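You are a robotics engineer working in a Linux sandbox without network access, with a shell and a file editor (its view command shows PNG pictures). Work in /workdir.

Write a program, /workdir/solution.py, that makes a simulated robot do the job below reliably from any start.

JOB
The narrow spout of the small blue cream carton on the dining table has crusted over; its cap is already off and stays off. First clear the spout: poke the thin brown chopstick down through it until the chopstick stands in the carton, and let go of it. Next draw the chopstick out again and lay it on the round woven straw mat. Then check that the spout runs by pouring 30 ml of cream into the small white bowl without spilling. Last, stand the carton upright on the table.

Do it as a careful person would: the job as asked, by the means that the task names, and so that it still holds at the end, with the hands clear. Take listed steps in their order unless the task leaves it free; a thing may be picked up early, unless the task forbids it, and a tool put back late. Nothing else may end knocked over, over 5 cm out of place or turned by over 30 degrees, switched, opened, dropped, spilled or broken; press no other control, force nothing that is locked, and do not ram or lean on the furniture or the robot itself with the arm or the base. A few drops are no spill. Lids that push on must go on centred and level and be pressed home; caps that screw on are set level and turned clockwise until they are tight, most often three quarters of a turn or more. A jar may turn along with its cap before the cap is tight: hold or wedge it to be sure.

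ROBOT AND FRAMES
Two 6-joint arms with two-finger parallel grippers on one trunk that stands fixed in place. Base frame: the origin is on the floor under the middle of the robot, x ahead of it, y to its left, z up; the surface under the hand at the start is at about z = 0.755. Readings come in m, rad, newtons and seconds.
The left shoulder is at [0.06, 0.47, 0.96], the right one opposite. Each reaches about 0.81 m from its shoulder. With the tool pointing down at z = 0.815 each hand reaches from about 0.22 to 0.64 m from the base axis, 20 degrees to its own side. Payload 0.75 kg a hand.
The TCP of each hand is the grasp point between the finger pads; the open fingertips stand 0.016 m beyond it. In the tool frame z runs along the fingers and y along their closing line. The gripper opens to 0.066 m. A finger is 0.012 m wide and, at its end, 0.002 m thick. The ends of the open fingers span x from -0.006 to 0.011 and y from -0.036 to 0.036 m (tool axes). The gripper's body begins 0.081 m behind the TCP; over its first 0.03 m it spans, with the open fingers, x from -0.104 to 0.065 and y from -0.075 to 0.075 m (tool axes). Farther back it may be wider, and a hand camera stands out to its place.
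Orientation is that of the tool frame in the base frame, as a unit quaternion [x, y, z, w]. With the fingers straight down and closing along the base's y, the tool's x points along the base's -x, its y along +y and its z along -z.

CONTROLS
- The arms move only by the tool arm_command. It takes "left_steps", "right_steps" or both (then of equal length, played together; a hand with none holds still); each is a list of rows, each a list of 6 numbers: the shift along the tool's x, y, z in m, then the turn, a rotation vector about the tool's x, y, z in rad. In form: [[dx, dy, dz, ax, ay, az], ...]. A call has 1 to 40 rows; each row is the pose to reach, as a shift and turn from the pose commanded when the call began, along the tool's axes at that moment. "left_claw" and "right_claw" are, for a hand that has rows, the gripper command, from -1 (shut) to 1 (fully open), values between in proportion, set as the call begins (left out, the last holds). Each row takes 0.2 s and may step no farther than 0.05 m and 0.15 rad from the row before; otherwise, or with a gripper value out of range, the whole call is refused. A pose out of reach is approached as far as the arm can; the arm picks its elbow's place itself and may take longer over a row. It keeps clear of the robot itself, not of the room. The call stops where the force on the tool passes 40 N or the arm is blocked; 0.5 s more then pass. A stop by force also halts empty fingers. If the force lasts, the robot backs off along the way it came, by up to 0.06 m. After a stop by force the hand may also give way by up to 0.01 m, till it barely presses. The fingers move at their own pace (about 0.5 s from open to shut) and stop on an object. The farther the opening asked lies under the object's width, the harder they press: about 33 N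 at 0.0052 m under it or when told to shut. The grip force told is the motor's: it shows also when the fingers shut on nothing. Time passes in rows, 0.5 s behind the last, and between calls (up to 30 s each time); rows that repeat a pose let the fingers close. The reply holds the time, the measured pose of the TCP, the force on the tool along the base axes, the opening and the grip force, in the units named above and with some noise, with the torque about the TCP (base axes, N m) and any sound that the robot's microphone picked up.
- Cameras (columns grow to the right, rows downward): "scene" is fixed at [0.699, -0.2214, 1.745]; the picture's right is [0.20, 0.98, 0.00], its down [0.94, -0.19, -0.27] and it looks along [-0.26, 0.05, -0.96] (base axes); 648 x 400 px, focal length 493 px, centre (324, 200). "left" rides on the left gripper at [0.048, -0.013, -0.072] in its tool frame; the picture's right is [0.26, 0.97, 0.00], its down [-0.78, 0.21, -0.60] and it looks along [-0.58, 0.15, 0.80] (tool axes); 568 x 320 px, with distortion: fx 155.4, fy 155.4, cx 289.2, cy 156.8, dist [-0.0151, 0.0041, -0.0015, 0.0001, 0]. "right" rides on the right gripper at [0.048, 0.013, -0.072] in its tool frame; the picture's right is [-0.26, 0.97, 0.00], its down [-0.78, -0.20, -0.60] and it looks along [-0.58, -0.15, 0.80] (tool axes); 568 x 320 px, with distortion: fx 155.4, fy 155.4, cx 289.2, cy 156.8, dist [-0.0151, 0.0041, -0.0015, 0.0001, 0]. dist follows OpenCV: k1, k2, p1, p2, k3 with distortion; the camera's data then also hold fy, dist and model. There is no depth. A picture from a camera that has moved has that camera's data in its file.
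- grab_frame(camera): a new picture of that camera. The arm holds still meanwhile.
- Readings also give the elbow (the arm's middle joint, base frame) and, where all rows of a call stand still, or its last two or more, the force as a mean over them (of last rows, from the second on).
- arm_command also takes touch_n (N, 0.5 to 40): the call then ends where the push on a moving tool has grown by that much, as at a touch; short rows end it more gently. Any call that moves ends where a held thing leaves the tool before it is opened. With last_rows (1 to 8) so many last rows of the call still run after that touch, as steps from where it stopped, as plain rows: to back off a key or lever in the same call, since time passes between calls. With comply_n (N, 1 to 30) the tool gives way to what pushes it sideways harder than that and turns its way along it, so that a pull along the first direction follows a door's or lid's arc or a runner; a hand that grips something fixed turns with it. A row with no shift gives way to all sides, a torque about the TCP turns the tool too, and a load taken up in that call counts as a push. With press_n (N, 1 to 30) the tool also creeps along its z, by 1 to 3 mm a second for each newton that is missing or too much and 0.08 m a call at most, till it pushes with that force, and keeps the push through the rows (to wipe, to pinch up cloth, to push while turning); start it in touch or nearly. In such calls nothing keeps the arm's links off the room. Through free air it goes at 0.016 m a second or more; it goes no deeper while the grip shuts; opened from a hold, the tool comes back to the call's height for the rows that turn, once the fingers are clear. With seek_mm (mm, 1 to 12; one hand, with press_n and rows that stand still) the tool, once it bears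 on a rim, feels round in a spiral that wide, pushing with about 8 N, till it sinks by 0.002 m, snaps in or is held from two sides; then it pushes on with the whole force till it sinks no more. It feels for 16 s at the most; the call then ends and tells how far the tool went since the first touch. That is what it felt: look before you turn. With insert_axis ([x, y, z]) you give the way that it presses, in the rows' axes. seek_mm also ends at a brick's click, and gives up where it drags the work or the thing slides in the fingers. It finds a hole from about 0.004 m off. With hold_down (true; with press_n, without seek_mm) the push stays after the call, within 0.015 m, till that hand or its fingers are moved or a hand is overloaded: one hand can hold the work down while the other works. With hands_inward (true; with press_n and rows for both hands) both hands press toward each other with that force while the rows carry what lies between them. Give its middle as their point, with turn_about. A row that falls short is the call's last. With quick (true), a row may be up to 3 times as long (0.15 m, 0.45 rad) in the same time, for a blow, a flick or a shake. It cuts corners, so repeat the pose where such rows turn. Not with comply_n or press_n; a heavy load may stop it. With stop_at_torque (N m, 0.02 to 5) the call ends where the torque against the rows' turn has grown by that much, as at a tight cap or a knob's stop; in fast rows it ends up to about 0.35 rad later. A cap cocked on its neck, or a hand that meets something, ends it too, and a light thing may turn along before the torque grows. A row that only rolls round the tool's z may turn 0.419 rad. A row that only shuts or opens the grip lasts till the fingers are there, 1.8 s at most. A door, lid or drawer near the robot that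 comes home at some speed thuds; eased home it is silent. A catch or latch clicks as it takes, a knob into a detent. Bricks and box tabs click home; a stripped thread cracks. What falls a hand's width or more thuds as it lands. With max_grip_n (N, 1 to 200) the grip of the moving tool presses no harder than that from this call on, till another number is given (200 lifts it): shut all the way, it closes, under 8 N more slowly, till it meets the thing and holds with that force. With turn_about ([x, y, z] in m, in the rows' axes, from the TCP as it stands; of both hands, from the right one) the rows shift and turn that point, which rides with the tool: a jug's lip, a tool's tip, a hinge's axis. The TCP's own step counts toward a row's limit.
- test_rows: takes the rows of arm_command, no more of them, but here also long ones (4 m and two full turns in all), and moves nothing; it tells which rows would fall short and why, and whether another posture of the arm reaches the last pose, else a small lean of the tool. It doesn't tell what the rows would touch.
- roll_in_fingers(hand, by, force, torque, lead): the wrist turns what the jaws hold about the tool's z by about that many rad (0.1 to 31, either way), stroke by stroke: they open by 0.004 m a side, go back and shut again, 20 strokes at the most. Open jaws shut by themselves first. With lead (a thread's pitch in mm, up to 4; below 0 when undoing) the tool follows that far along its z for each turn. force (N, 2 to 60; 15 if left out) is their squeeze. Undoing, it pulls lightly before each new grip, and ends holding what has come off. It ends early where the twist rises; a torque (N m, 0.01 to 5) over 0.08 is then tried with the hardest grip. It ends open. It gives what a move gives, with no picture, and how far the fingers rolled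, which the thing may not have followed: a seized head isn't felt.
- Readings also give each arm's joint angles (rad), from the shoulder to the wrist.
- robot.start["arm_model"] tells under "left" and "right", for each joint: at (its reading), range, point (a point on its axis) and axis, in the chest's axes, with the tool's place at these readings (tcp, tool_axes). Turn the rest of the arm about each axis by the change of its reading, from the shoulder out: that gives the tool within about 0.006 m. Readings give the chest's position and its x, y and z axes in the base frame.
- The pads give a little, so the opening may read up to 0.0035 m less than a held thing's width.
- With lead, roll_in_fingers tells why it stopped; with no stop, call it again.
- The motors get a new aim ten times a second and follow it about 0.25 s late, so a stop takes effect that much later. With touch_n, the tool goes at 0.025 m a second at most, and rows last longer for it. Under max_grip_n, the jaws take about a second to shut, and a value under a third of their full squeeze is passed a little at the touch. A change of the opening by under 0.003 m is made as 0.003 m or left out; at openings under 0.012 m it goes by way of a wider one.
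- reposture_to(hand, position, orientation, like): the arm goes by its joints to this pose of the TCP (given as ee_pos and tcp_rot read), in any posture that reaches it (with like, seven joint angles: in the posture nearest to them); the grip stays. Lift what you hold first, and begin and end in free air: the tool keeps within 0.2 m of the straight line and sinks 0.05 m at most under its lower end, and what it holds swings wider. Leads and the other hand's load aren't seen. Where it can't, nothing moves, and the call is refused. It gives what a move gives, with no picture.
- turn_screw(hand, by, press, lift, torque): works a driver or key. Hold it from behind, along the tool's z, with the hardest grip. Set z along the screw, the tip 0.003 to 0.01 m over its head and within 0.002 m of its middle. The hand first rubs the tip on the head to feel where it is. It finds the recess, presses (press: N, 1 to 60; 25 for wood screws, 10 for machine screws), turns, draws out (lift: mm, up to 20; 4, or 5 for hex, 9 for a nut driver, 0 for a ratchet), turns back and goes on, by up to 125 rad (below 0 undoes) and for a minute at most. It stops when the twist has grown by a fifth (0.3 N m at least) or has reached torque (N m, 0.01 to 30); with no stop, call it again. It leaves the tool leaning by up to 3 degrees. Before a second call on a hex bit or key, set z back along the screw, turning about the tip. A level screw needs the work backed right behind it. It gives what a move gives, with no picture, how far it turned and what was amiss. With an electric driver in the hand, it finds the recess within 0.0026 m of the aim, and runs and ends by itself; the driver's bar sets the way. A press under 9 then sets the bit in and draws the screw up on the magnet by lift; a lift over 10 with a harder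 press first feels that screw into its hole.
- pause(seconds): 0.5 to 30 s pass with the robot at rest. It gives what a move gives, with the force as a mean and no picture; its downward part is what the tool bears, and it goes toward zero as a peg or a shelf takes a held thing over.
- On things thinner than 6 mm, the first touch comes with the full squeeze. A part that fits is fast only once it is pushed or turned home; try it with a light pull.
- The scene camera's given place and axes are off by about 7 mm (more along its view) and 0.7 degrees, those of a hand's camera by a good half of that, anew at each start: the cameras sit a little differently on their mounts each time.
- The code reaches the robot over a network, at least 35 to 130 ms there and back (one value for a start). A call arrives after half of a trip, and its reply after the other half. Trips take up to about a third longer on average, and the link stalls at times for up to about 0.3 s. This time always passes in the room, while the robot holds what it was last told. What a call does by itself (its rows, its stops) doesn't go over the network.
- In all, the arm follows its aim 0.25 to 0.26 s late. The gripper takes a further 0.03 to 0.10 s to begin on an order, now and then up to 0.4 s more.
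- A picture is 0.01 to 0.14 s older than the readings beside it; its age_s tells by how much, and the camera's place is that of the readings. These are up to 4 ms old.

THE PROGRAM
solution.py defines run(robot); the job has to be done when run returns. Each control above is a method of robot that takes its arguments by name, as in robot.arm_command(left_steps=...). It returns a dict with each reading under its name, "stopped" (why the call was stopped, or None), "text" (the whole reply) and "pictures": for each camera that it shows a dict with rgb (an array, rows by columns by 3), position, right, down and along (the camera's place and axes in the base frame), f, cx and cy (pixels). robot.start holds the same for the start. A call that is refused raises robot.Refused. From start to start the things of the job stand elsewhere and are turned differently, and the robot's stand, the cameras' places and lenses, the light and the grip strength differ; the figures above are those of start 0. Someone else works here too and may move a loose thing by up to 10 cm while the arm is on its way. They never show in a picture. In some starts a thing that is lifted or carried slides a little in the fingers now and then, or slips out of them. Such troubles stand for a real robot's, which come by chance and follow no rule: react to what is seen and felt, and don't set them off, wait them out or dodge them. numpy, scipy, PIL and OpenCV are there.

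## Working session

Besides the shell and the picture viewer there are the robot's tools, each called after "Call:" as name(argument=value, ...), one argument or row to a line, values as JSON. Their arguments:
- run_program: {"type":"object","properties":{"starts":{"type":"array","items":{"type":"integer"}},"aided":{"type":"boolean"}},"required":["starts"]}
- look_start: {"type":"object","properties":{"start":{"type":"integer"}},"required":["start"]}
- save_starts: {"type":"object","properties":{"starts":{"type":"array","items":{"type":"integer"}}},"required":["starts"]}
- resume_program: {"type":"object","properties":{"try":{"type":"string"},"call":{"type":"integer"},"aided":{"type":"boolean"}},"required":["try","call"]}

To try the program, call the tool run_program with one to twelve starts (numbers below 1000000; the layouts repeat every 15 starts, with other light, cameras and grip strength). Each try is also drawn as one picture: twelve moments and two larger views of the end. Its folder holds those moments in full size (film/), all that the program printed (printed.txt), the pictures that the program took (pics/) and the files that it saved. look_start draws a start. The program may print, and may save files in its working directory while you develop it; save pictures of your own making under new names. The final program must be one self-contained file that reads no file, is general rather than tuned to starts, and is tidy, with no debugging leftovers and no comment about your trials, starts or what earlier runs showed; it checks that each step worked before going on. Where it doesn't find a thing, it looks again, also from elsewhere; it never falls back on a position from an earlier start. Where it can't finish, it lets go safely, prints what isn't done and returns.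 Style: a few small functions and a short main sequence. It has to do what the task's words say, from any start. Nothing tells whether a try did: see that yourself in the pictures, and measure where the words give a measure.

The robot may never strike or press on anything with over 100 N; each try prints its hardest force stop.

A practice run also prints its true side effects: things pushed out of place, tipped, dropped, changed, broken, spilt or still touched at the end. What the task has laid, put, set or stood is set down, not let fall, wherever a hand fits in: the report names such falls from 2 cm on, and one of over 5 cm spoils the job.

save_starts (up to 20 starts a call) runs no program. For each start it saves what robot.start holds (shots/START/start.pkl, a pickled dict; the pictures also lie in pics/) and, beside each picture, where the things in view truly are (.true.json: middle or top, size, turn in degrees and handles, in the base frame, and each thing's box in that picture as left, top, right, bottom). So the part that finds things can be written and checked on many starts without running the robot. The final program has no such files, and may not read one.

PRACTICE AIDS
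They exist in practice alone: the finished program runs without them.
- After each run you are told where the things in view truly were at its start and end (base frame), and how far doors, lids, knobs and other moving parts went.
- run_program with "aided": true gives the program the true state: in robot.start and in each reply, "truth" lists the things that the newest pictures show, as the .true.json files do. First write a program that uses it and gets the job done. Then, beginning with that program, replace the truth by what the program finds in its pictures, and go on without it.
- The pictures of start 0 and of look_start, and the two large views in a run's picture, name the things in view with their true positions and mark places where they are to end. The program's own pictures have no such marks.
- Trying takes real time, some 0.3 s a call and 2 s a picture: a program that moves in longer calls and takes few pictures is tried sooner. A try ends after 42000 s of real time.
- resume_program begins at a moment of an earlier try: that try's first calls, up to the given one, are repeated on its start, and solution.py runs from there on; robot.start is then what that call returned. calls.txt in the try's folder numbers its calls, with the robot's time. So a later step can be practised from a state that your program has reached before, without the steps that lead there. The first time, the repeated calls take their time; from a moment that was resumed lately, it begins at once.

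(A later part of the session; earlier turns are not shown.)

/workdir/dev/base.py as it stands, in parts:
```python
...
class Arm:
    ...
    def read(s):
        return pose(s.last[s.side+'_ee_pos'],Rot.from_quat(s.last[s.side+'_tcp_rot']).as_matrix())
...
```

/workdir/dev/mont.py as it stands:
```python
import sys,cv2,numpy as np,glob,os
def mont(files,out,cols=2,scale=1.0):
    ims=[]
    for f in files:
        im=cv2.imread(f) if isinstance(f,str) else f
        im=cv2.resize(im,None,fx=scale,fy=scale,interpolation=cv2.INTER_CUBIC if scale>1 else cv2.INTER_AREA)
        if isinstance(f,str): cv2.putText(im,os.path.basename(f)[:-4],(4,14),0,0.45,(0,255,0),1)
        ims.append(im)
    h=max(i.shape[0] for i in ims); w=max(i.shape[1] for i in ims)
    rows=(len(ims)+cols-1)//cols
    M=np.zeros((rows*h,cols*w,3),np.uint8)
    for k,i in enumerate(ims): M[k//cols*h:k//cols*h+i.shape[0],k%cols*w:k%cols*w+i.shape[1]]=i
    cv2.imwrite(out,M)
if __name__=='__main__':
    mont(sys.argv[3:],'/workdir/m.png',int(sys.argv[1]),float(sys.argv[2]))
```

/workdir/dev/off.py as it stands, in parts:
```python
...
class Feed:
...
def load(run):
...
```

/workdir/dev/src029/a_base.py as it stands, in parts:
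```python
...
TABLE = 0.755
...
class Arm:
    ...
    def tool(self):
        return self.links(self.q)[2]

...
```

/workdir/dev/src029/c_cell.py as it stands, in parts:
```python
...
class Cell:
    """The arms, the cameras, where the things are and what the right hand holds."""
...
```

```bash
cd /workdir; grep -E "watch_spout|thread|FAIL|take|DONE" runs/029_start55/verbose.txt | cut -c1-170; echo; awk '$1>=88 && $1<=190' runs/029_start66/verbose.txt | cut -c1-140; echo; awk '$1>=112 && $1<=140' runs/029_start71/verbose.txt | cut -c1-170
```

```text
88 find_things DONE t 147
121 take stick width 0.0045
131 watch_spout miss 0.0022 est [-0.3  1.  42.5] true [ 0.  0. 43.] hold [0.087  0.0017 0.0156] [-1.     -0.0045 -0.0013]
142 watch_spout miss 0.0046 est [ 2.5 -1.2 14.9] true [ 3. -2. 17.] hold [0.0892 0.0015 0.0145] [-0.9999 -0.0048  0.0111]
153 watch_spout miss 0.0033 est [ 1.3  0.9 18.1] true [ 2.  0. 21.] hold [0.0891 0.002  0.0151] [-0.9999 -0.0045  0.009 ]
164 watch_spout miss 0.0042 est [ 1.4  0.9 20.5] true [ 2.  0. 23.] hold [0.0892 0.0018 0.0156] [-0.9999 -0.0051  0.0101]
175 watch_spout miss 0.0059 est [ 2.5 -0.1 21.9] true [ 3. -1. 23.] hold [0.0892 0.0021 0.0155] [-0.9999  0.0006  0.0103]
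186 watch_spout miss 0.0037 est [ 2.9  0.  14.7] true [ 3. -1. 17.] hold [0.0891 0.0014 0.0151] [-0.9999 -0.0069  0.0091]
186 FAILURE poke_spout the chopstick misses the spout
198 watch_spout miss 0.0009 est [ 1.   0.1 45.5] true [ 1. -1. 47.] hold [0.0871 0.0011 0.0148] [-1.     -0.0053  0.0071]
209 watch_spout miss 0.0032 est [ 0.  -1.1 17.2] true [ 1. -2. 17.] hold [0.0873 0.0027 0.015 ] [-0.9998  0.0009  0.018 ]
219 watch_spout miss 0.0028 est [ 2.  -0.  14.6] true [ 2.  0. 17.] hold [0.0893 0.0016 0.0141] [-0.9998 -0.0038  0.018 ]
228 watch_spout miss 0.0022 est [-1.8  0.4 13.6] true [-1.  0. 13.] hold [0.0872 0.002  0.0147] [-0.9999 -0.0047  0.0156]
237 watch_spout miss 0.0016 est [ -0.4  -0.3 -22.6] true [  0.  -1. -26.] hold [0.0832 0.0014 0.0145] [-0.9999 -0.0072  0.0147]
237 thread_stick in -0.0226 miss 0.0016 true [  0.  -1. -26.]
247 poke_spout DONE t 355
280 take stick width 0.0045
303 lay_stick DONE t 422
329 take carton width 0.0529
446 pour_cream DONE t 590
463 stand_carton DONE t 619

88 settle stick 0.62 [ 0.367  -0.3047  0.7562] z [0.12 0.99 0.  ] err [ 5. -1. -2.] tilt 0
88 calibrate scene 0.75  left 0.90 [ 0.9 -0.2  0.2 -2.5 -0.8 -1.9] right 0.98 [ 1.  -0.2 -0.4 -2.4 -1.4  0.7]
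88 find_things DONE t 143
92 settle stick 0.65 [ 0.3663 -0.3046  0.7578] z [0.12 0.99 0.  ] err [ 4. -1. -0.] tilt 0
92 settle stick 0.65 [ 0.3663 -0.3046  0.7579] z [0.12 0.99 0.  ] err [ 4. -1. -0.] tilt 0
96 settle stick 0.66 [ 0.3663 -0.3046  0.7578] z [0.12 0.99 0.  ] err [ 4. -1. -0.] tilt 0
96 settle stick 0.65 [ 0.3663 -0.3046  0.7579] z [0.12 0.99 0.  ] err [ 4. -1. -0.] tilt 0
100 settle stick 0.70 [ 0.3666 -0.3047  0.758 ] z [0.12 0.99 0.  ] err [ 5. -1.  0.] tilt 0
100 settle stick 0.70 [ 0.3667 -0.3047  0.7581] z [0.12 0.99 0.  ] err [ 5. -1.  0.] tilt 0
104 settle stick 0.62 [ 0.3671 -0.3047  0.7577] z [0.12 0.99 0.  ] err [ 5. -1. -0.] tilt 0
104 settle stick 0.61 [ 0.367  -0.3052  0.7577] z [0.12 0.99 0.  ] err [ 5. -1. -0.] tilt 0
106 choose right cost 0.00 q [ 0.25 -0.02  2.14  0.04  1.05  1.94]
111 settle stick 0.63 [ 0.3662 -0.3046  0.7578] z [0.12 0.99 0.  ] err [ 4. -1. -0.] tilt 0
111 settle stick 0.62 [ 0.3663 -0.3046  0.7578] z [0.12 0.99 0.  ] err [ 4. -1. -0.] tilt 0
111 choose right cost 0.00 q [ 0.25 -0.02  2.15  0.04  1.05  1.95]
117 settle stick 0.52 [ 0.3662 -0.3026  0.7578] z [0.12 0.99 0.  ] err [ 4.  1. -0.] tilt 0
117 settle stick 0.49 [ 0.3667 -0.2986  0.7578] z [0.12 0.99 0.  ] err [ 5.  5. -0.] tilt 0
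121 FAILURE poke_spout the fingers missed the stick
129 settle stick 0.62 [ 0.3719 -0.3053  0.7578] z [0.11 0.99 0.  ] err [ 4. -1. -0.] tilt 113
129 settle stick 0.62 [ 0.372  -0.3053  0.7579] z [0.11 0.99 0.  ] err [ 4. -1. -0.] tilt 113
133 settle stick 0.62 [ 0.372  -0.3053  0.7578] z [0.11 0.99 0.  ] err [ 4. -1. -0.] tilt 113
133 settle stick 0.62 [ 0.3719 -0.3057  0.7578] z [0.11 0.99 0.  ] err [ 4. -2. -0.] tilt 113
137 settle stick 0.65 [ 0.3723 -0.3053  0.7579] z [0.11 0.99 0.  ] err [ 4. -1. -0.] tilt 113
137 settle stick 0.65 [ 0.3722 -0.3057  0.758 ] z [0.11 0.99 0.  ] err [ 4. -2. -0.] tilt 113
141 settle stick 0.56 [ 0.3732 -0.3054  0.7574] z [0.11 0.99 0.  ] err [ 5. -1. -1.] tilt 113
141 settle stick 0.56 [ 0.3731 -0.3058  0.7574] z [0.11 0.99 0.  ] err [ 5. -2. -1.] tilt 113
143 choose right cost 0.00 q [0.24 0.   2.12 0.04 1.05 1.92]
148 settle stick 0.62 [ 0.3721 -0.3053  0.7578] z [0.11 0.99 0.  ] err [ 4. -1. -0.] tilt 113
148 settle stick 0.62 [ 0.372  -0.3057  0.7578] z [0.11 0.99 0.  ] err [ 4. -2. -0.] tilt 113
148 choose right cost 0.00 q [ 0.24 -0.    2.12  0.04  1.05  1.93]
155 settle stick 0.40 [ 0.3701 -0.3453  0.7579] z [0.11 0.99 0.  ] err [ 5. 10. -0.] tilt 113
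155 settle stick 0.46 [ 0.3694 -0.3534  0.7579] z [0.11 0.99 0.  ] err [ 4.  2. -0.] tilt 113
155 FAILURE poke_spout the stick has been moved
163 settle stick 0.53 [ 0.3689 -0.3553  0.758 ] z [0.11 0.99 0.  ] err [ 4. -0. -0.] tilt 113
163 settle stick 0.53 [ 0.3691 -0.3536  0.7579] z [0.11 0.99 0.  ] err [ 4.  1. -0.] tilt 113
167 settle stick 0.53 [ 0.3689 -0.3553  0.758 ] z [0.11 0.99 0.  ] err [ 4. -0. -0.] tilt 113
167 settle stick 0.53 [ 0.3691 -0.3536  0.7579] z [0.11 0.99 0.  ] err [ 4.  1. -0.] tilt 113
171 settle stick 0.60 [ 0.3695 -0.3553  0.7583] z [0.1  0.99 0.  ] err [ 4. -0.  0.] tilt 113
171 settle stick 0.60 [ 0.3694 -0.3557  0.7582] z [0.11 0.99 0.  ] err [ 4. -1.  0.] tilt 113
175 settle stick 0.50 [ 0.3702 -0.3554  0.7578] z [0.11 0.99 0.  ] err [ 5. -0. -0.] tilt 113
175 settle stick 0.51 [ 0.3701 -0.3566  0.7578] z [0.11 0.99 0.  ] err [ 5. -2. -0.] tilt 113
177 choose right cost 0.00 q [ 0.08 -0.03  2.16  0.04  1.05  1.77]
182 settle stick 0.55 [ 0.3691 -0.3553  0.7579] z [0.11 0.99 0.  ] err [ 4. -0. -0.] tilt 113
182 settle stick 0.54 [ 0.3691 -0.3556  0.7579] z [0.11 0.99 0.  ] err [ 4. -1. -0.] tilt 113
182 choose right cost 0.00 q [ 0.08 -0.04  2.17  0.04  1.05  1.77]
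189 settle stick 0.46 [ 0.369  -0.3553  0.7579] z [0.11 0.99 0.  ] err [ 4. -0. -0.] tilt 113
189 settle stick 0.49 [ 0.3691 -0.3536  0.7579] z [0.11 0.99 0.  ] err [ 4.  1. -0.] tilt 113

118 settle stick 0.52 [ 0.3658 -0.2556  0.758 ] z [0.45 0.89 0.  ] err [ 3. 11. -0.] tilt 0
118 settle stick 0.48 [ 0.3712 -0.2449  0.7581] z [0.44 0.9  0.  ] err [ 8. 22.  0.] tilt 0
125 take stick width 0.0046
125 choose right cost 1.02 q [ 0.65  0.56  1.72  0.    0.86 -0.36]
126 choose right cost 0.02 q [ 0.27  0.3   1.6   1.76  1.07 -1.87]
127 choose left cost 0.16 q [-1.13  0.76  0.96 -2.27 -0.79  1.95]
128 FAILURE poke_spout the left arm did not arrive: out of reach
131 choose right cost 0.02 q [ 0.27  0.3   1.6   1.76  1.07 -1.87]
132 choose left cost 0.16 q [-1.13  0.76  0.96 -2.27 -0.79  1.95]
135 choose left cost 0.34 q [-0.57  0.75  0.9  -0.84  0.67  0.96]
140 settle carton 0.65 [ 0.529  -0.1463  0.755 ] z [0. 0. 1.] err [-1.  3.  1.] tilt 0
140 settle carton 0.65 [ 0.5289 -0.1462  0.755 ] z [0. 0. 1.] err [-1.  3.  1.] tilt 0
140 settle spout 0.79 [ 0.5284 -0.1458  0.7555] z [0. 0. 1.] err [-2.  3.  1.] tilt 0
140 settle stick 0.59 [ 0.5274 -0.1458  1.0347] z [0.02 0.01 1.  ] err [-1.  3. -0.] tilt 89
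140 settle stick 0.60 [ 0.5274 -0.1458  1.0344] z [0.02 0.01 1.  ] err [-1.  3. -1.] tilt 89
140 track_stick seen 0.59 hold [0.0889 0.0024 0.015 ] [-1.     -0.0089 -0.0032] err [-1.  3. -0.] tilt 89
140 watch_spout miss 0.0040 est [-0.9 -0.  36.7] true [-2.  0. 37.] hold [0.0889 0.0024 0.015 ] [-1.     -0.0089 -0.0032]
140 choose right cost 0.02 q [ 0.27  0.29  1.59  1.75  1.07 -1.86]
```

```bash
cd /workdir; for r in runs/029_*; do echo "${r: -2}: $(grep -E "watch_spout" $r/verbose.txt | awk '{printf "%s ", $4}') | $(grep -E "thread_stick" $r/verbose.txt | cut -d' ' -f3- | tr '\n' ' ') | $(grep -E " take " $r/verbose.txt | awk '{printf "%s:%s ", $3, $5}') $(grep -E "DONE" $r/verbose.txt | awk '{printf "%s ", $5}')"; done; for r in runs/029_*; do echo -n "${r: -2}: "; grep " tip to" $r/verbose.txt | awk '$8>0 || s {s=1; printf "%s:%s ", $4, $8}'; echo; done; grep -h track_carton runs/029_*/verbose.txt | cut -c1-120
```

```text
55: 0.0022 0.0046 0.0033 0.0042 0.0059 0.0037 0.0009 0.0032 0.0028 0.0022 0.0016  | in -0.0226 miss 0.0016 true [  0.  -1. -26.]  | stick:0.0045 stick:0.0045 carton:0.0529  147 355 422 590 619 
57: 0.0036 0.0023 0.0037  | in -0.0230 miss 0.0037 true [ -2.   1. -24.]  | stick:0.0046 stick:0.0044 carton:0.0530 carton:0.0535  143 251 316 368 512 539 
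61: 0.0049 0.0025 0.0020  | in -0.0226 miss 0.0020 true [  0.   1. -34.]  | stick:0.0046 stick:0.0032 carton:0.0529  144 251 314 464 490 
64: 0.0020 0.0012 0.0012  | in -0.0274 miss 0.0012 true [  0.  -2. -30.]  | stick:0.0045 stick:0.0045 carton:0.0531  146 250 312 452 479 
65: 0.0074 0.0027 0.0016 0.0020  | in -0.0157 miss 0.0020 true [  1.   0. -17.]  | stick:0.0046 stick:0.0046 carton:0.0534  142 253 319 462 489 
66: 0.0019 0.0020 0.0009  | in -0.0218 miss 0.0009 true [  0.  -2. -22.]  | stick:0.0044 stick:0.0041 carton:0.0530  143 338 410 557 584 
67: 0.0054 0.0027 0.0042 0.0049 0.0039 0.0021 0.0022  | in -0.0258 miss 0.0022 true [  0.  -2. -30.]  | stick:0.0044 stick:0.0042 carton:0.0529  144 327 408 524 552 
68: 0.0054 0.0016 0.0050  | in -0.0246 miss 0.0050 true [ -2.   3. -26.]  | stick:0.0046 stick:0.0043 carton:0.0528  148 271 349 548 575 
69: 0.0057 0.0019 0.0016  | in -0.0268 miss 0.0016 true [  0.   0. -24.]  | stick:0.0046 stick:0.0043 carton:0.0529  141 241 298 440 467 
71: 0.0040 0.0009 0.0004  | in -0.0148 miss 0.0004 true [ -2.   0. -19.]  | stick:0.0046 stick:0.0046 carton:0.0532  148 266 335 486 514 
72: 0.0026 0.0034 0.0016 0.0019  | in -0.0236 miss 0.0019 true [  1.  -1. -23.]  | stick:0.0046 stick:0.0044 carton:0.0530  146 267 332 509 535 
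73: 0.0039 0.0009 0.0019  | in -0.0151 miss 0.0019 true [ -2.  -2. -17.]  | stick:0.0046 stick:0.0043 carton:0.0532  143 245 306 456 482 
55: 85.5:2.0 87.0:7.2 87.0:2.0 87.0:3.5 87.0:0.0 80.0:9.8 76.0:9.5 88.5:15.0 88.5:17.0 88.5:20.2 81.5:16.5 77.5:16.5 89.8:28.0 82.8:24.0 78.8:23.8 90.2:33.8 83.2:29.2 79.2:29.0 66.0:28.8 
57: 88.5:2.0 90.0:10.8 90.0:11.2 90.0:23.8 83.0:21.2 79.0:21.2 90.8:28.5 83.8:26.0 79.8:25.5 91.0:26.5 84.0:27.2 80.0:27.5 66.0:27.2 
61: 67.5:2.0 69.0:2.0 70.5:0.0 72.0:2.0 73.5:0.0 75.0:0.0 76.5:0.0 78.0:0.0 79.5:0.0 81.0:0.0 82.5:0.0 84.0:0.0 85.5:0.0 87.0:0.0 88.5:0.0 90.0:7.2 90.0:10.2 90.0:20.2 83.0:18.0 79.0:18.2 91.1:24.5 84.1:22.8 80.1:22.2 91.7:30.2 84.7:28.5 80.7:28.8 66.0:28.5 
64: 87.0:2.0 88.5:2.0 90.0:10.0 90.0:11.8 90.0:15.2 90.0:15.8 83.0:24.8 79.0:24.8 90.4:30.0 83.4:27.5 79.4:27.5 66.0:27.5 
65: 87.0:3.5 88.5:3.5 90.0:10.2 90.0:13.0 90.0:17.0 90.0:16.8 83.0:26.5 79.0:26.2 90.2:28.8 83.2:26.8 79.2:25.8 90.4:32.5 83.4:30.0 79.4:29.5 66.0:28.5 
66: 66.0:2.0 67.5:2.0 69.0:2.0 70.5:2.0 72.0:2.0 73.5:0.0 75.0:0.0 76.5:0.0 78.0:0.0 79.5:0.0 81.0:0.0 82.5:0.0 84.0:0.0 85.5:0.0 87.0:0.0 88.5:3.5 90.0:4.0 90.0:6.0 90.0:6.8 90.0:6.0 83.0:15.2 79.0:14.8 91.4:22.5 84.4:21.8 80.4:21.8 92.1:30.5 85.1:29.0 81.1:30.0 66.0:30.5 
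67: 87.0:2.0 88.5:11.5 88.5:24.0 81.5:27.2 77.5:27.0 66.0:24.2 
68: 66.0:2.0 67.5:2.0 69.0:2.0 70.5:2.0 72.0:2.0 73.5:0.0 75.0:0.0 76.5:0.0 78.0:0.0 79.5:0.0 81.0:0.0 82.5:0.0 84.0:0.0 85.5:0.0 87.0:0.0 88.5:2.0 90.0:7.0 90.0:9.0 90.0:10.0 90.0:10.0 83.0:19.8 79.0:19.0 91.0:24.5 84.0:23.8 80.0:23.8 91.5:22.8 84.5:22.5 80.5:23.5 92.0:28.0 85.0:25.5 81.0:25.0 92.3:30.0 85.3:26.5 81.3:26.0 92.5:32.8 85.5:28.5 81.5:28.8 66.0:28.5 
69: 88.5:4.0 88.5:6.0 88.5:7.2 88.5:8.2 81.5:16.0 77.5:16.0 89.8:22.8 82.8:20.2 78.8:21.2 90.6:30.8 83.6:28.2 79.6:28.2 66.0:28.2 
71: 88.5:5.5 88.5:8.0 88.5:10.2 88.5:10.8 81.5:18.5 77.5:19.0 89.5:27.2 82.5:25.2 78.5:24.2 89.9:31.2 82.9:28.2 78.9:28.5 66.0:28.5 
72: 87.0:5.0 87.0:3.2 87.0:2.0 87.0:7.2 80.0:7.0 76.0:6.8 88.5:6.2 88.5:9.0 88.5:10.0 88.5:10.2 81.5:17.5 77.5:16.8 89.7:23.2 82.7:21.5 78.7:21.5 90.5:27.2 83.5:24.2 79.5:24.2 90.9:32.8 83.9:33.8 79.9:33.5 66.0:33.5 
73: 88.5:2.0 90.0:6.2 90.0:8.5 90.0:9.8 90.0:10.5 83.0:17.8 79.0:17.5 91.1:23.0 84.1:21.0 80.1:20.5 91.9:29.2 84.9:27.8 80.9:27.2 66.0:27.5 
335 track_carton hold [-0.0971 -0.      0.0254] [ 0.9659  0.     -0.2588] err [-4.  1.  1.] tilt 2
342 track_carton hold [-0.0993 -0.      0.0417] [ 0.9219  0.     -0.3874] err [ 1. -0.  2.] tilt 5
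448 track_carton hold [-0.1031 -0.      0.0354] [ 0.9474  0.     -0.3201] err [-2.  1. -0.] tilt 3
451 track_carton hold [-0.1012 -0.      0.0359] [ 0.9394  0.     -0.3427] err [-4.  1.  2.] tilt 1
255 track_carton hold [-0.1206 -0.      0.0339] [ 0.9659  0.     -0.2588] err [ 1. -5. -1.] tilt 1
257 track_carton hold [-0.1193 -0.      0.0354] [ 0.9638  0.     -0.2665] err [ 1. -6. -1.] tilt 1
260 track_carton hold [-0.1193 -0.      0.0349] [ 0.9638  0.     -0.2665] err [ 1. -6. -1.] tilt 0
307 track_carton hold [-0.0966  0.      0.0264] [ 0.9659  0.     -0.2588] err [ 2. -5.  2.] tilt 2
314 track_carton hold [-0.1005  0.      0.0307] [ 0.9548  0.     -0.2972] err [ 2. -7. -1.] tilt 3
407 track_carton hold [-0.0997  0.      0.031 ] [ 0.9524  0.     -0.3049] err [ 2. -6.  0.] tilt 1
410 track_carton hold [-0.0992  0.      0.0315] [ 0.9524  0.     -0.3049] err [ 2. -6.  2.] tilt 2
254 track_carton hold [-0.0986  0.      0.0269] [ 0.9659  0.     -0.2588] err [ 3.  1. -4.] tilt 1
261 track_carton hold [-0.0976  0.      0.0254] [ 0.9659  0.     -0.2588] err [ 3. -1. -3.] tilt 0
354 track_carton hold [-0.097   0.      0.0277] [ 0.9594  0.     -0.2819] err [ 3. -1. -2.] tilt 1
357 track_carton hold [-0.0974  0.      0.0272] [ 0.9638  0.     -0.2665] err [ 3. -0. -4.] tilt 1
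253 track_carton hold [-0.0959  0.      0.0267] [ 0.9638  0.     -0.2665] err [ 3. -0. -2.] tilt 1
260 track_carton hold [-0.097   0.      0.0317] [ 0.9499  0.     -0.3125] err [ 5.  1. -1.] tilt 3
345 track_carton hold [-0.0975  0.      0.0317] [ 0.9499  0.     -0.3125] err [ 4.  0. -1.] tilt 1
348 track_carton hold [-0.097   0.      0.0312] [ 0.9499  0.     -0.3125] err [ 4.  0. -2.] tilt 1
264 track_carton hold [-0.0969 -0.      0.0272] [ 0.9638  0.     -0.2665] err [-4. -0. -1.] tilt 1
271 track_carton hold [-0.0954 -0.      0.0267] [ 0.9638  0.     -0.2665] err [-5. -1. -1.] tilt 1
366 track_carton hold [-0.0962 -0.      0.0269] [ 0.9617  0.     -0.2742] err [-4. -1. -0.] tilt 1
369 track_carton hold [-0.0959 -0.      0.0267] [ 0.9638  0.     -0.2665] err [-5. -1. -1.] tilt 1
331 track_carton hold [-0.0966  0.      0.0259] [ 0.9659  0.     -0.2588] err [ 4. -1. -2.] tilt 2
338 track_carton hold [-0.0971  0.      0.0274] [ 0.9659  0.     -0.2588] err [ 5.  1. -1.] tilt 1
434 track_carton hold [-0.1004  0.      0.0307] [ 0.9594  0.     -0.2819] err [ 6.  2. -2.] tilt 2
437 track_carton hold [-0.1094  0.      0.0358] [ 0.9499  0.     -0.3125] err [ 4. -0. -4.] tilt 2
310 track_carton hold [-0.0964  0.      0.0272] [ 0.9638  0.     -0.2665] err [ 2. -0.  1.] tilt 2
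317 track_carton hold [-0.0952  0.      0.0335] [ 0.9524  0.     -0.3049] err [ 5. -1.  1.] tilt 1
384 track_carton hold [-0.0954  0.      0.0347] [ 0.9499  0.     -0.3125] err [ 6. -1. -0.] tilt 2
387 track_carton hold [-0.097   0.      0.0271] [ 0.9638  0.     -0.2665] err [ 2. -0.  0.] tilt 3
255 track_carton hold [-0.0966  0.      0.0259] [ 0.9659  0.     -0.2588] err [-2. -2. -2.] tilt 0
262 track_carton hold [-0.0969  0.      0.0272] [ 0.9638  0.     -0.2665] err [-2. -0. -0.] tilt 1
388 track_carton hold [-0.0975  0.      0.0395] [ 0.9309  0.     -0.3652] err [-1.  1. -2.] tilt 6
391 track_carton hold [-0.097  0.     0.039] [ 0.9309  0.     -0.3652] err [-2. -0. -4.] tilt 0
253 track_carton hold [-0.0971 -0.      0.0259] [ 0.9659  0.     -0.2588] err [ 7.  3. -2.] tilt 1
260 track_carton hold [-0.0976 -0.      0.0264] [ 0.9659  0.     -0.2588] err [ 8.  4. -0.] tilt 1
352 track_carton hold [-0.0964 -0.      0.0267] [ 0.9638  0.     -0.2665] err [ 8.  4. -0.] tilt 1
355 track_carton hold [-0.0959 -0.      0.0267] [ 0.9638  0.     -0.2665] err [ 6.  3. -1.] tilt 0
267 track_carton hold [-0.0961 -0.      0.0254] [ 0.9659  0.     -0.2588] err [ 0.  2. -0.] tilt 2
274 track_carton hold [-0.0964 -0.      0.0256] [ 0.9638  0.     -0.2665] err [ 1.  1. -0.] tilt 1
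367 track_carton hold [-0.0964 -0.      0.0266] [ 0.9638  0.     -0.2665] err [ 1.  2. -1.] tilt 1
370 track_carton hold [-0.0964 -0.      0.0261] [ 0.9638  0.     -0.2665] err [ 1.  2. -1.] tilt 1
263 track_carton hold [-0.0981 -0.      0.0264] [ 0.9659  0.     -0.2588] err [-0. -3. -3.] tilt 1
270 track_carton hold [-0.0976 -0.      0.0259] [ 0.9659  0.     -0.2588] err [-1. -5. -4.] tilt 1
389 track_carton hold [-0.0976 -0.      0.0264] [ 0.9659  0.     -0.2588] err [-1. -4. -4.] tilt 1
392 track_carton hold [-0.0964 -0.      0.0262] [ 0.9638  0.     -0.2665] err [-1. -4. -1.] tilt 1
253 track_carton hold [-0.0987 -0.      0.0301] [ 0.9572  0.     -0.2896] err [ 3. -2. -3.] tilt 1
260 track_carton hold [-0.1009 -0.      0.0299] [ 0.9594  0.     -0.2819] err [ 1. -4. -4.] tilt 1
356 track_carton hold [-0.0992 -0.      0.0307] [ 0.9572  0.     -0.2896] err [ 1. -2. -4.] tilt 0
359 track_carton hold [-0.1012 -0.      0.0338] [ 0.9474  0.     -0.3201] err [ 2. -2. -3.] tilt 2
```

```bash
cd /workdir/dev; export OMP_NUM_THREADS=1 OPENBLAS_NUM_THREADS=1; cat > x6.py <<'E'
from off import *
for run in sorted(glob.glob('/workdir/runs/02[469]_*')):
    st,log,C=pickle.load(open(f'{run}/log.pkl','rb')); txt=open(f'{run}/verbose.txt').read().splitlines()
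    if not C: continue
    cell=Cell(Feed(st))
    for n,e in C[0]['errors'].items(): cell.errors[n][:]=e
    for i,(n,kw,r) in enumerate(log):
        if n=='arm_command' and kw.get('right_claw')==-1 and kw.get('max_grip_n')==200 and r:
            zs=[]
            for j in range(i-3,i+1):
                if log[j][0]=='arm_command': cell.reading.update(log[j][2]); T=cell.right.tool(); zs.append(((T@[0,0,.016,1])[2]-TABLE)*1e3)
            if T[2,3]>.8 or i>len(log)-15: continue
            h=[l for l in txt if 'track_stick' in l and int(l.split()[0])>i][:3]
            hz=[float(l.split('[')[1].split(']')[0].split()[2])*1e3 for l in h]
            print(run[-11:],i+1,'tip z',np.array(zs).round(1),'down %.2f'%T[2,2],'w %.1f'%(r['right_gripper_width']*1e3),'Fz',r['right_contact_force'][2],'hold z',np.round(hz,1) if r['right_gripper_width']>.0007 else 'MISS')
E
python x6.py
```

```text
024_start41 86 tip z [ 2.4 -0.2 -0. ] down -1.00 w 4.4 Fz 10.7 hold z [13.7 13.3 13.2]
024_start45 86 tip z [-0.  -0.3 -0.5] down -1.00 w 4.4 Fz 8.8 hold z [15.6 15.8 16. ]
024_start46 86 tip z [ 3.8  0.6 -0.8] down -1.00 w 4.6 Fz 4.4 hold z [15.2 15.9 15.6]
024_start47 87 tip z [ 0.9 -0.2 -0.5 -0.7] down -1.00 w 4.7 Fz 5.7 hold z [15.4 15.  14.3]
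024_start48 87 tip z [3.2 0.8 0.4 0.4] down -1.00 w 0.0 Fz 5.9 hold z MISS
024_start48 212 tip z [0.8 0.8] down -1.00 w 4.4 Fz 5.1 hold z [15.1 15.4 15.3]
024_start51 87 tip z [-0.9 -1.8  1.2  4.9] down -1.00 w 0.0 Fz -4.4 hold z MISS
024_start51 109 tip z [0.7 0.1] down -1.00 w 4.6 Fz 7.0 hold z [16.  16.4 15.6]
024_start52 87 tip z [ 3.   1.4  0.4 -0.4] down -1.00 w 4.7 Fz 6.6 hold z [15.1 14.7 14.7]
024_start53 85 tip z [ 0.3 -0.4] down -1.00 w 4.5 Fz 7.0 hold z [15.  14.8 14.3]
024_start54 85 tip z [0.9 0.6] down -1.00 w 4.5 Fz 6.6 hold z [15.4 16.2 15.3]
024_start55 354 tip z [-0.9 -1.3  0.6  1.2] down -1.00 w 0.0 Fz -8.6 hold z MISS
024_start55 441 tip z [-0.1 -1.1 -1.1] down -1.00 w 0.0 Fz 4.0 hold z MISS
024_start56 87 tip z [ 2.4 -0.  -0.  -0. ] down -1.00 w 4.7 Fz 5.2 hold z [22.9 21.7 22.2]
026_start45 121 tip z [-0.6  0.1  0.1  0.2] down -1.00 w 4.4 Fz 0.1 hold z [16.  16.4 16.8]
026_start48 155 tip z [0.4 0.1 0.4] down -1.00 w 30.4 Fz 18.5 hold z [15.6 15.3 14.8]
026_start50 121 tip z [2.4 0.1 0.1] down -1.00 w 4.5 Fz 7.6 hold z [13.7 14.  13.5]
026_start55 121 tip z [-0.7 -0.7 -0.7] down -1.00 w 4.5 Fz 7.9 hold z [13.3 14.4 14.2]
026_start57 122 tip z [3.9 1.5 0.9 1.2] down -1.00 w 4.6 Fz -0.3 hold z [16.2 16.8 16.1]
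026_start58 121 tip z [ 3.3 -0.1 -0.6] down -1.00 w 4.6 Fz 8.5 hold z [12.7 12.7 12.8]
026_start59 121 tip z [6.3 0.7 0.7] down -1.00 w 4.4 Fz 9.3 hold z [13.3 12.5 11.6]
026_start60 119 tip z [-0.3 -0.3] down -1.00 w 4.5 Fz 9.6 hold z [14.7 15.2 15.5]
026_start62 122 tip z [-0.8 -0.6  0.1 -0.3] down -1.00 w 4.6 Fz -1.0 hold z [16.6 16.3 16.6]
026_start63 122 tip z [ 2.6  0.3 -0.4 -0.1] down -1.00 w 4.4 Fz 5.2 hold z [11.6 11.4 11.8]
026_start70 120 tip z [-0.8 -1.4] down -1.00 w 4.5 Fz 7.5 hold z [14.7 15.3 15.1]
026_start76 121 tip z [ 2.8 -0.3 -0.3] down -1.00 w 4.6 Fz 4.2 hold z [13.2 13.6 14. ]
029_start55 118 tip z [ 0.5 -0.4] down -1.00 w 4.5 Fz 5.3 hold z [15.6 14.5 15.1]
029_start57 122 tip z [3.9 1.5 0.4 1.5] down -1.00 w 4.6 Fz 7.6 hold z [16.1 16.1 16.2]
029_start61 122 tip z [ 2.6  1.4 -0.3 -1.3] down -1.00 w 4.6 Fz 5.5 hold z [13.  13.8 13.1]
029_start64 120 tip z [0.3 0.1] down -1.00 w 4.5 Fz 7.3 hold z [15.6 16.1 15.2]
029_start65 120 tip z [0.7 0.7] down -1.00 w 4.6 Fz 7.7 hold z [13.3 12.9 13.4]
029_start66 121 tip z [ 0.5 -1.1  0.2  4.7] down -1.00 w 0.0 Fz -2.9 hold z MISS
029_start66 193 tip z [-1.7  0.2 -0.2  0.4] down -1.00 w 4.4 Fz -2.2 hold z [16.3 16.2 15.9]
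029_start67 121 tip z [ 4.4 -0.2  0.3] down -1.00 w 4.4 Fz 5.2 hold z [15.2 15.4 15. ]
029_start68 120 tip z [ 0.2 -0.6] down -1.00 w 4.6 Fz 5.3 hold z [11.5 11.8 12.5]
029_start69 122 tip z [ 2.4  0.5 -1.4 -1.4] down -1.00 w 4.6 Fz 7.5 hold z [13.8 13.9 13.4]
029_start71 122 tip z [3.6 0.7 0.7 0.7] down -1.00 w 4.6 Fz 11.7 hold z [15.  15.4 15. ]
029_start72 122 tip z [5.4 1.5 1.  1. ] down -1.00 w 4.6 Fz 8.3 hold z [14.2 14.  13.9]
029_start73 122 tip z [2.7 1.  1.3 1.5] down -1.00 w 4.6 Fz 5.6 hold z [12.9 13.2 13.7]
```

```bash
cd /workdir && wc -l src/* && cat build.sh
```

```text
  253 src/a_base.py
  264 src/b_vision.py
  268 src/c_cell.py
  462 src/d_job.py
 1247 total
#!/bin/bash
# build.sh [dev|dump]
cd /workdir
case "$1" in dev) cat src/*.py dev/wrap.py;; dump) cat src/*.py dev/wrap.py; echo "_DUMP = True";; *) cat src/*.py;; esac > solution.py
python -c "import ast;ast.parse(open('/workdir/solution.py').read())"
```

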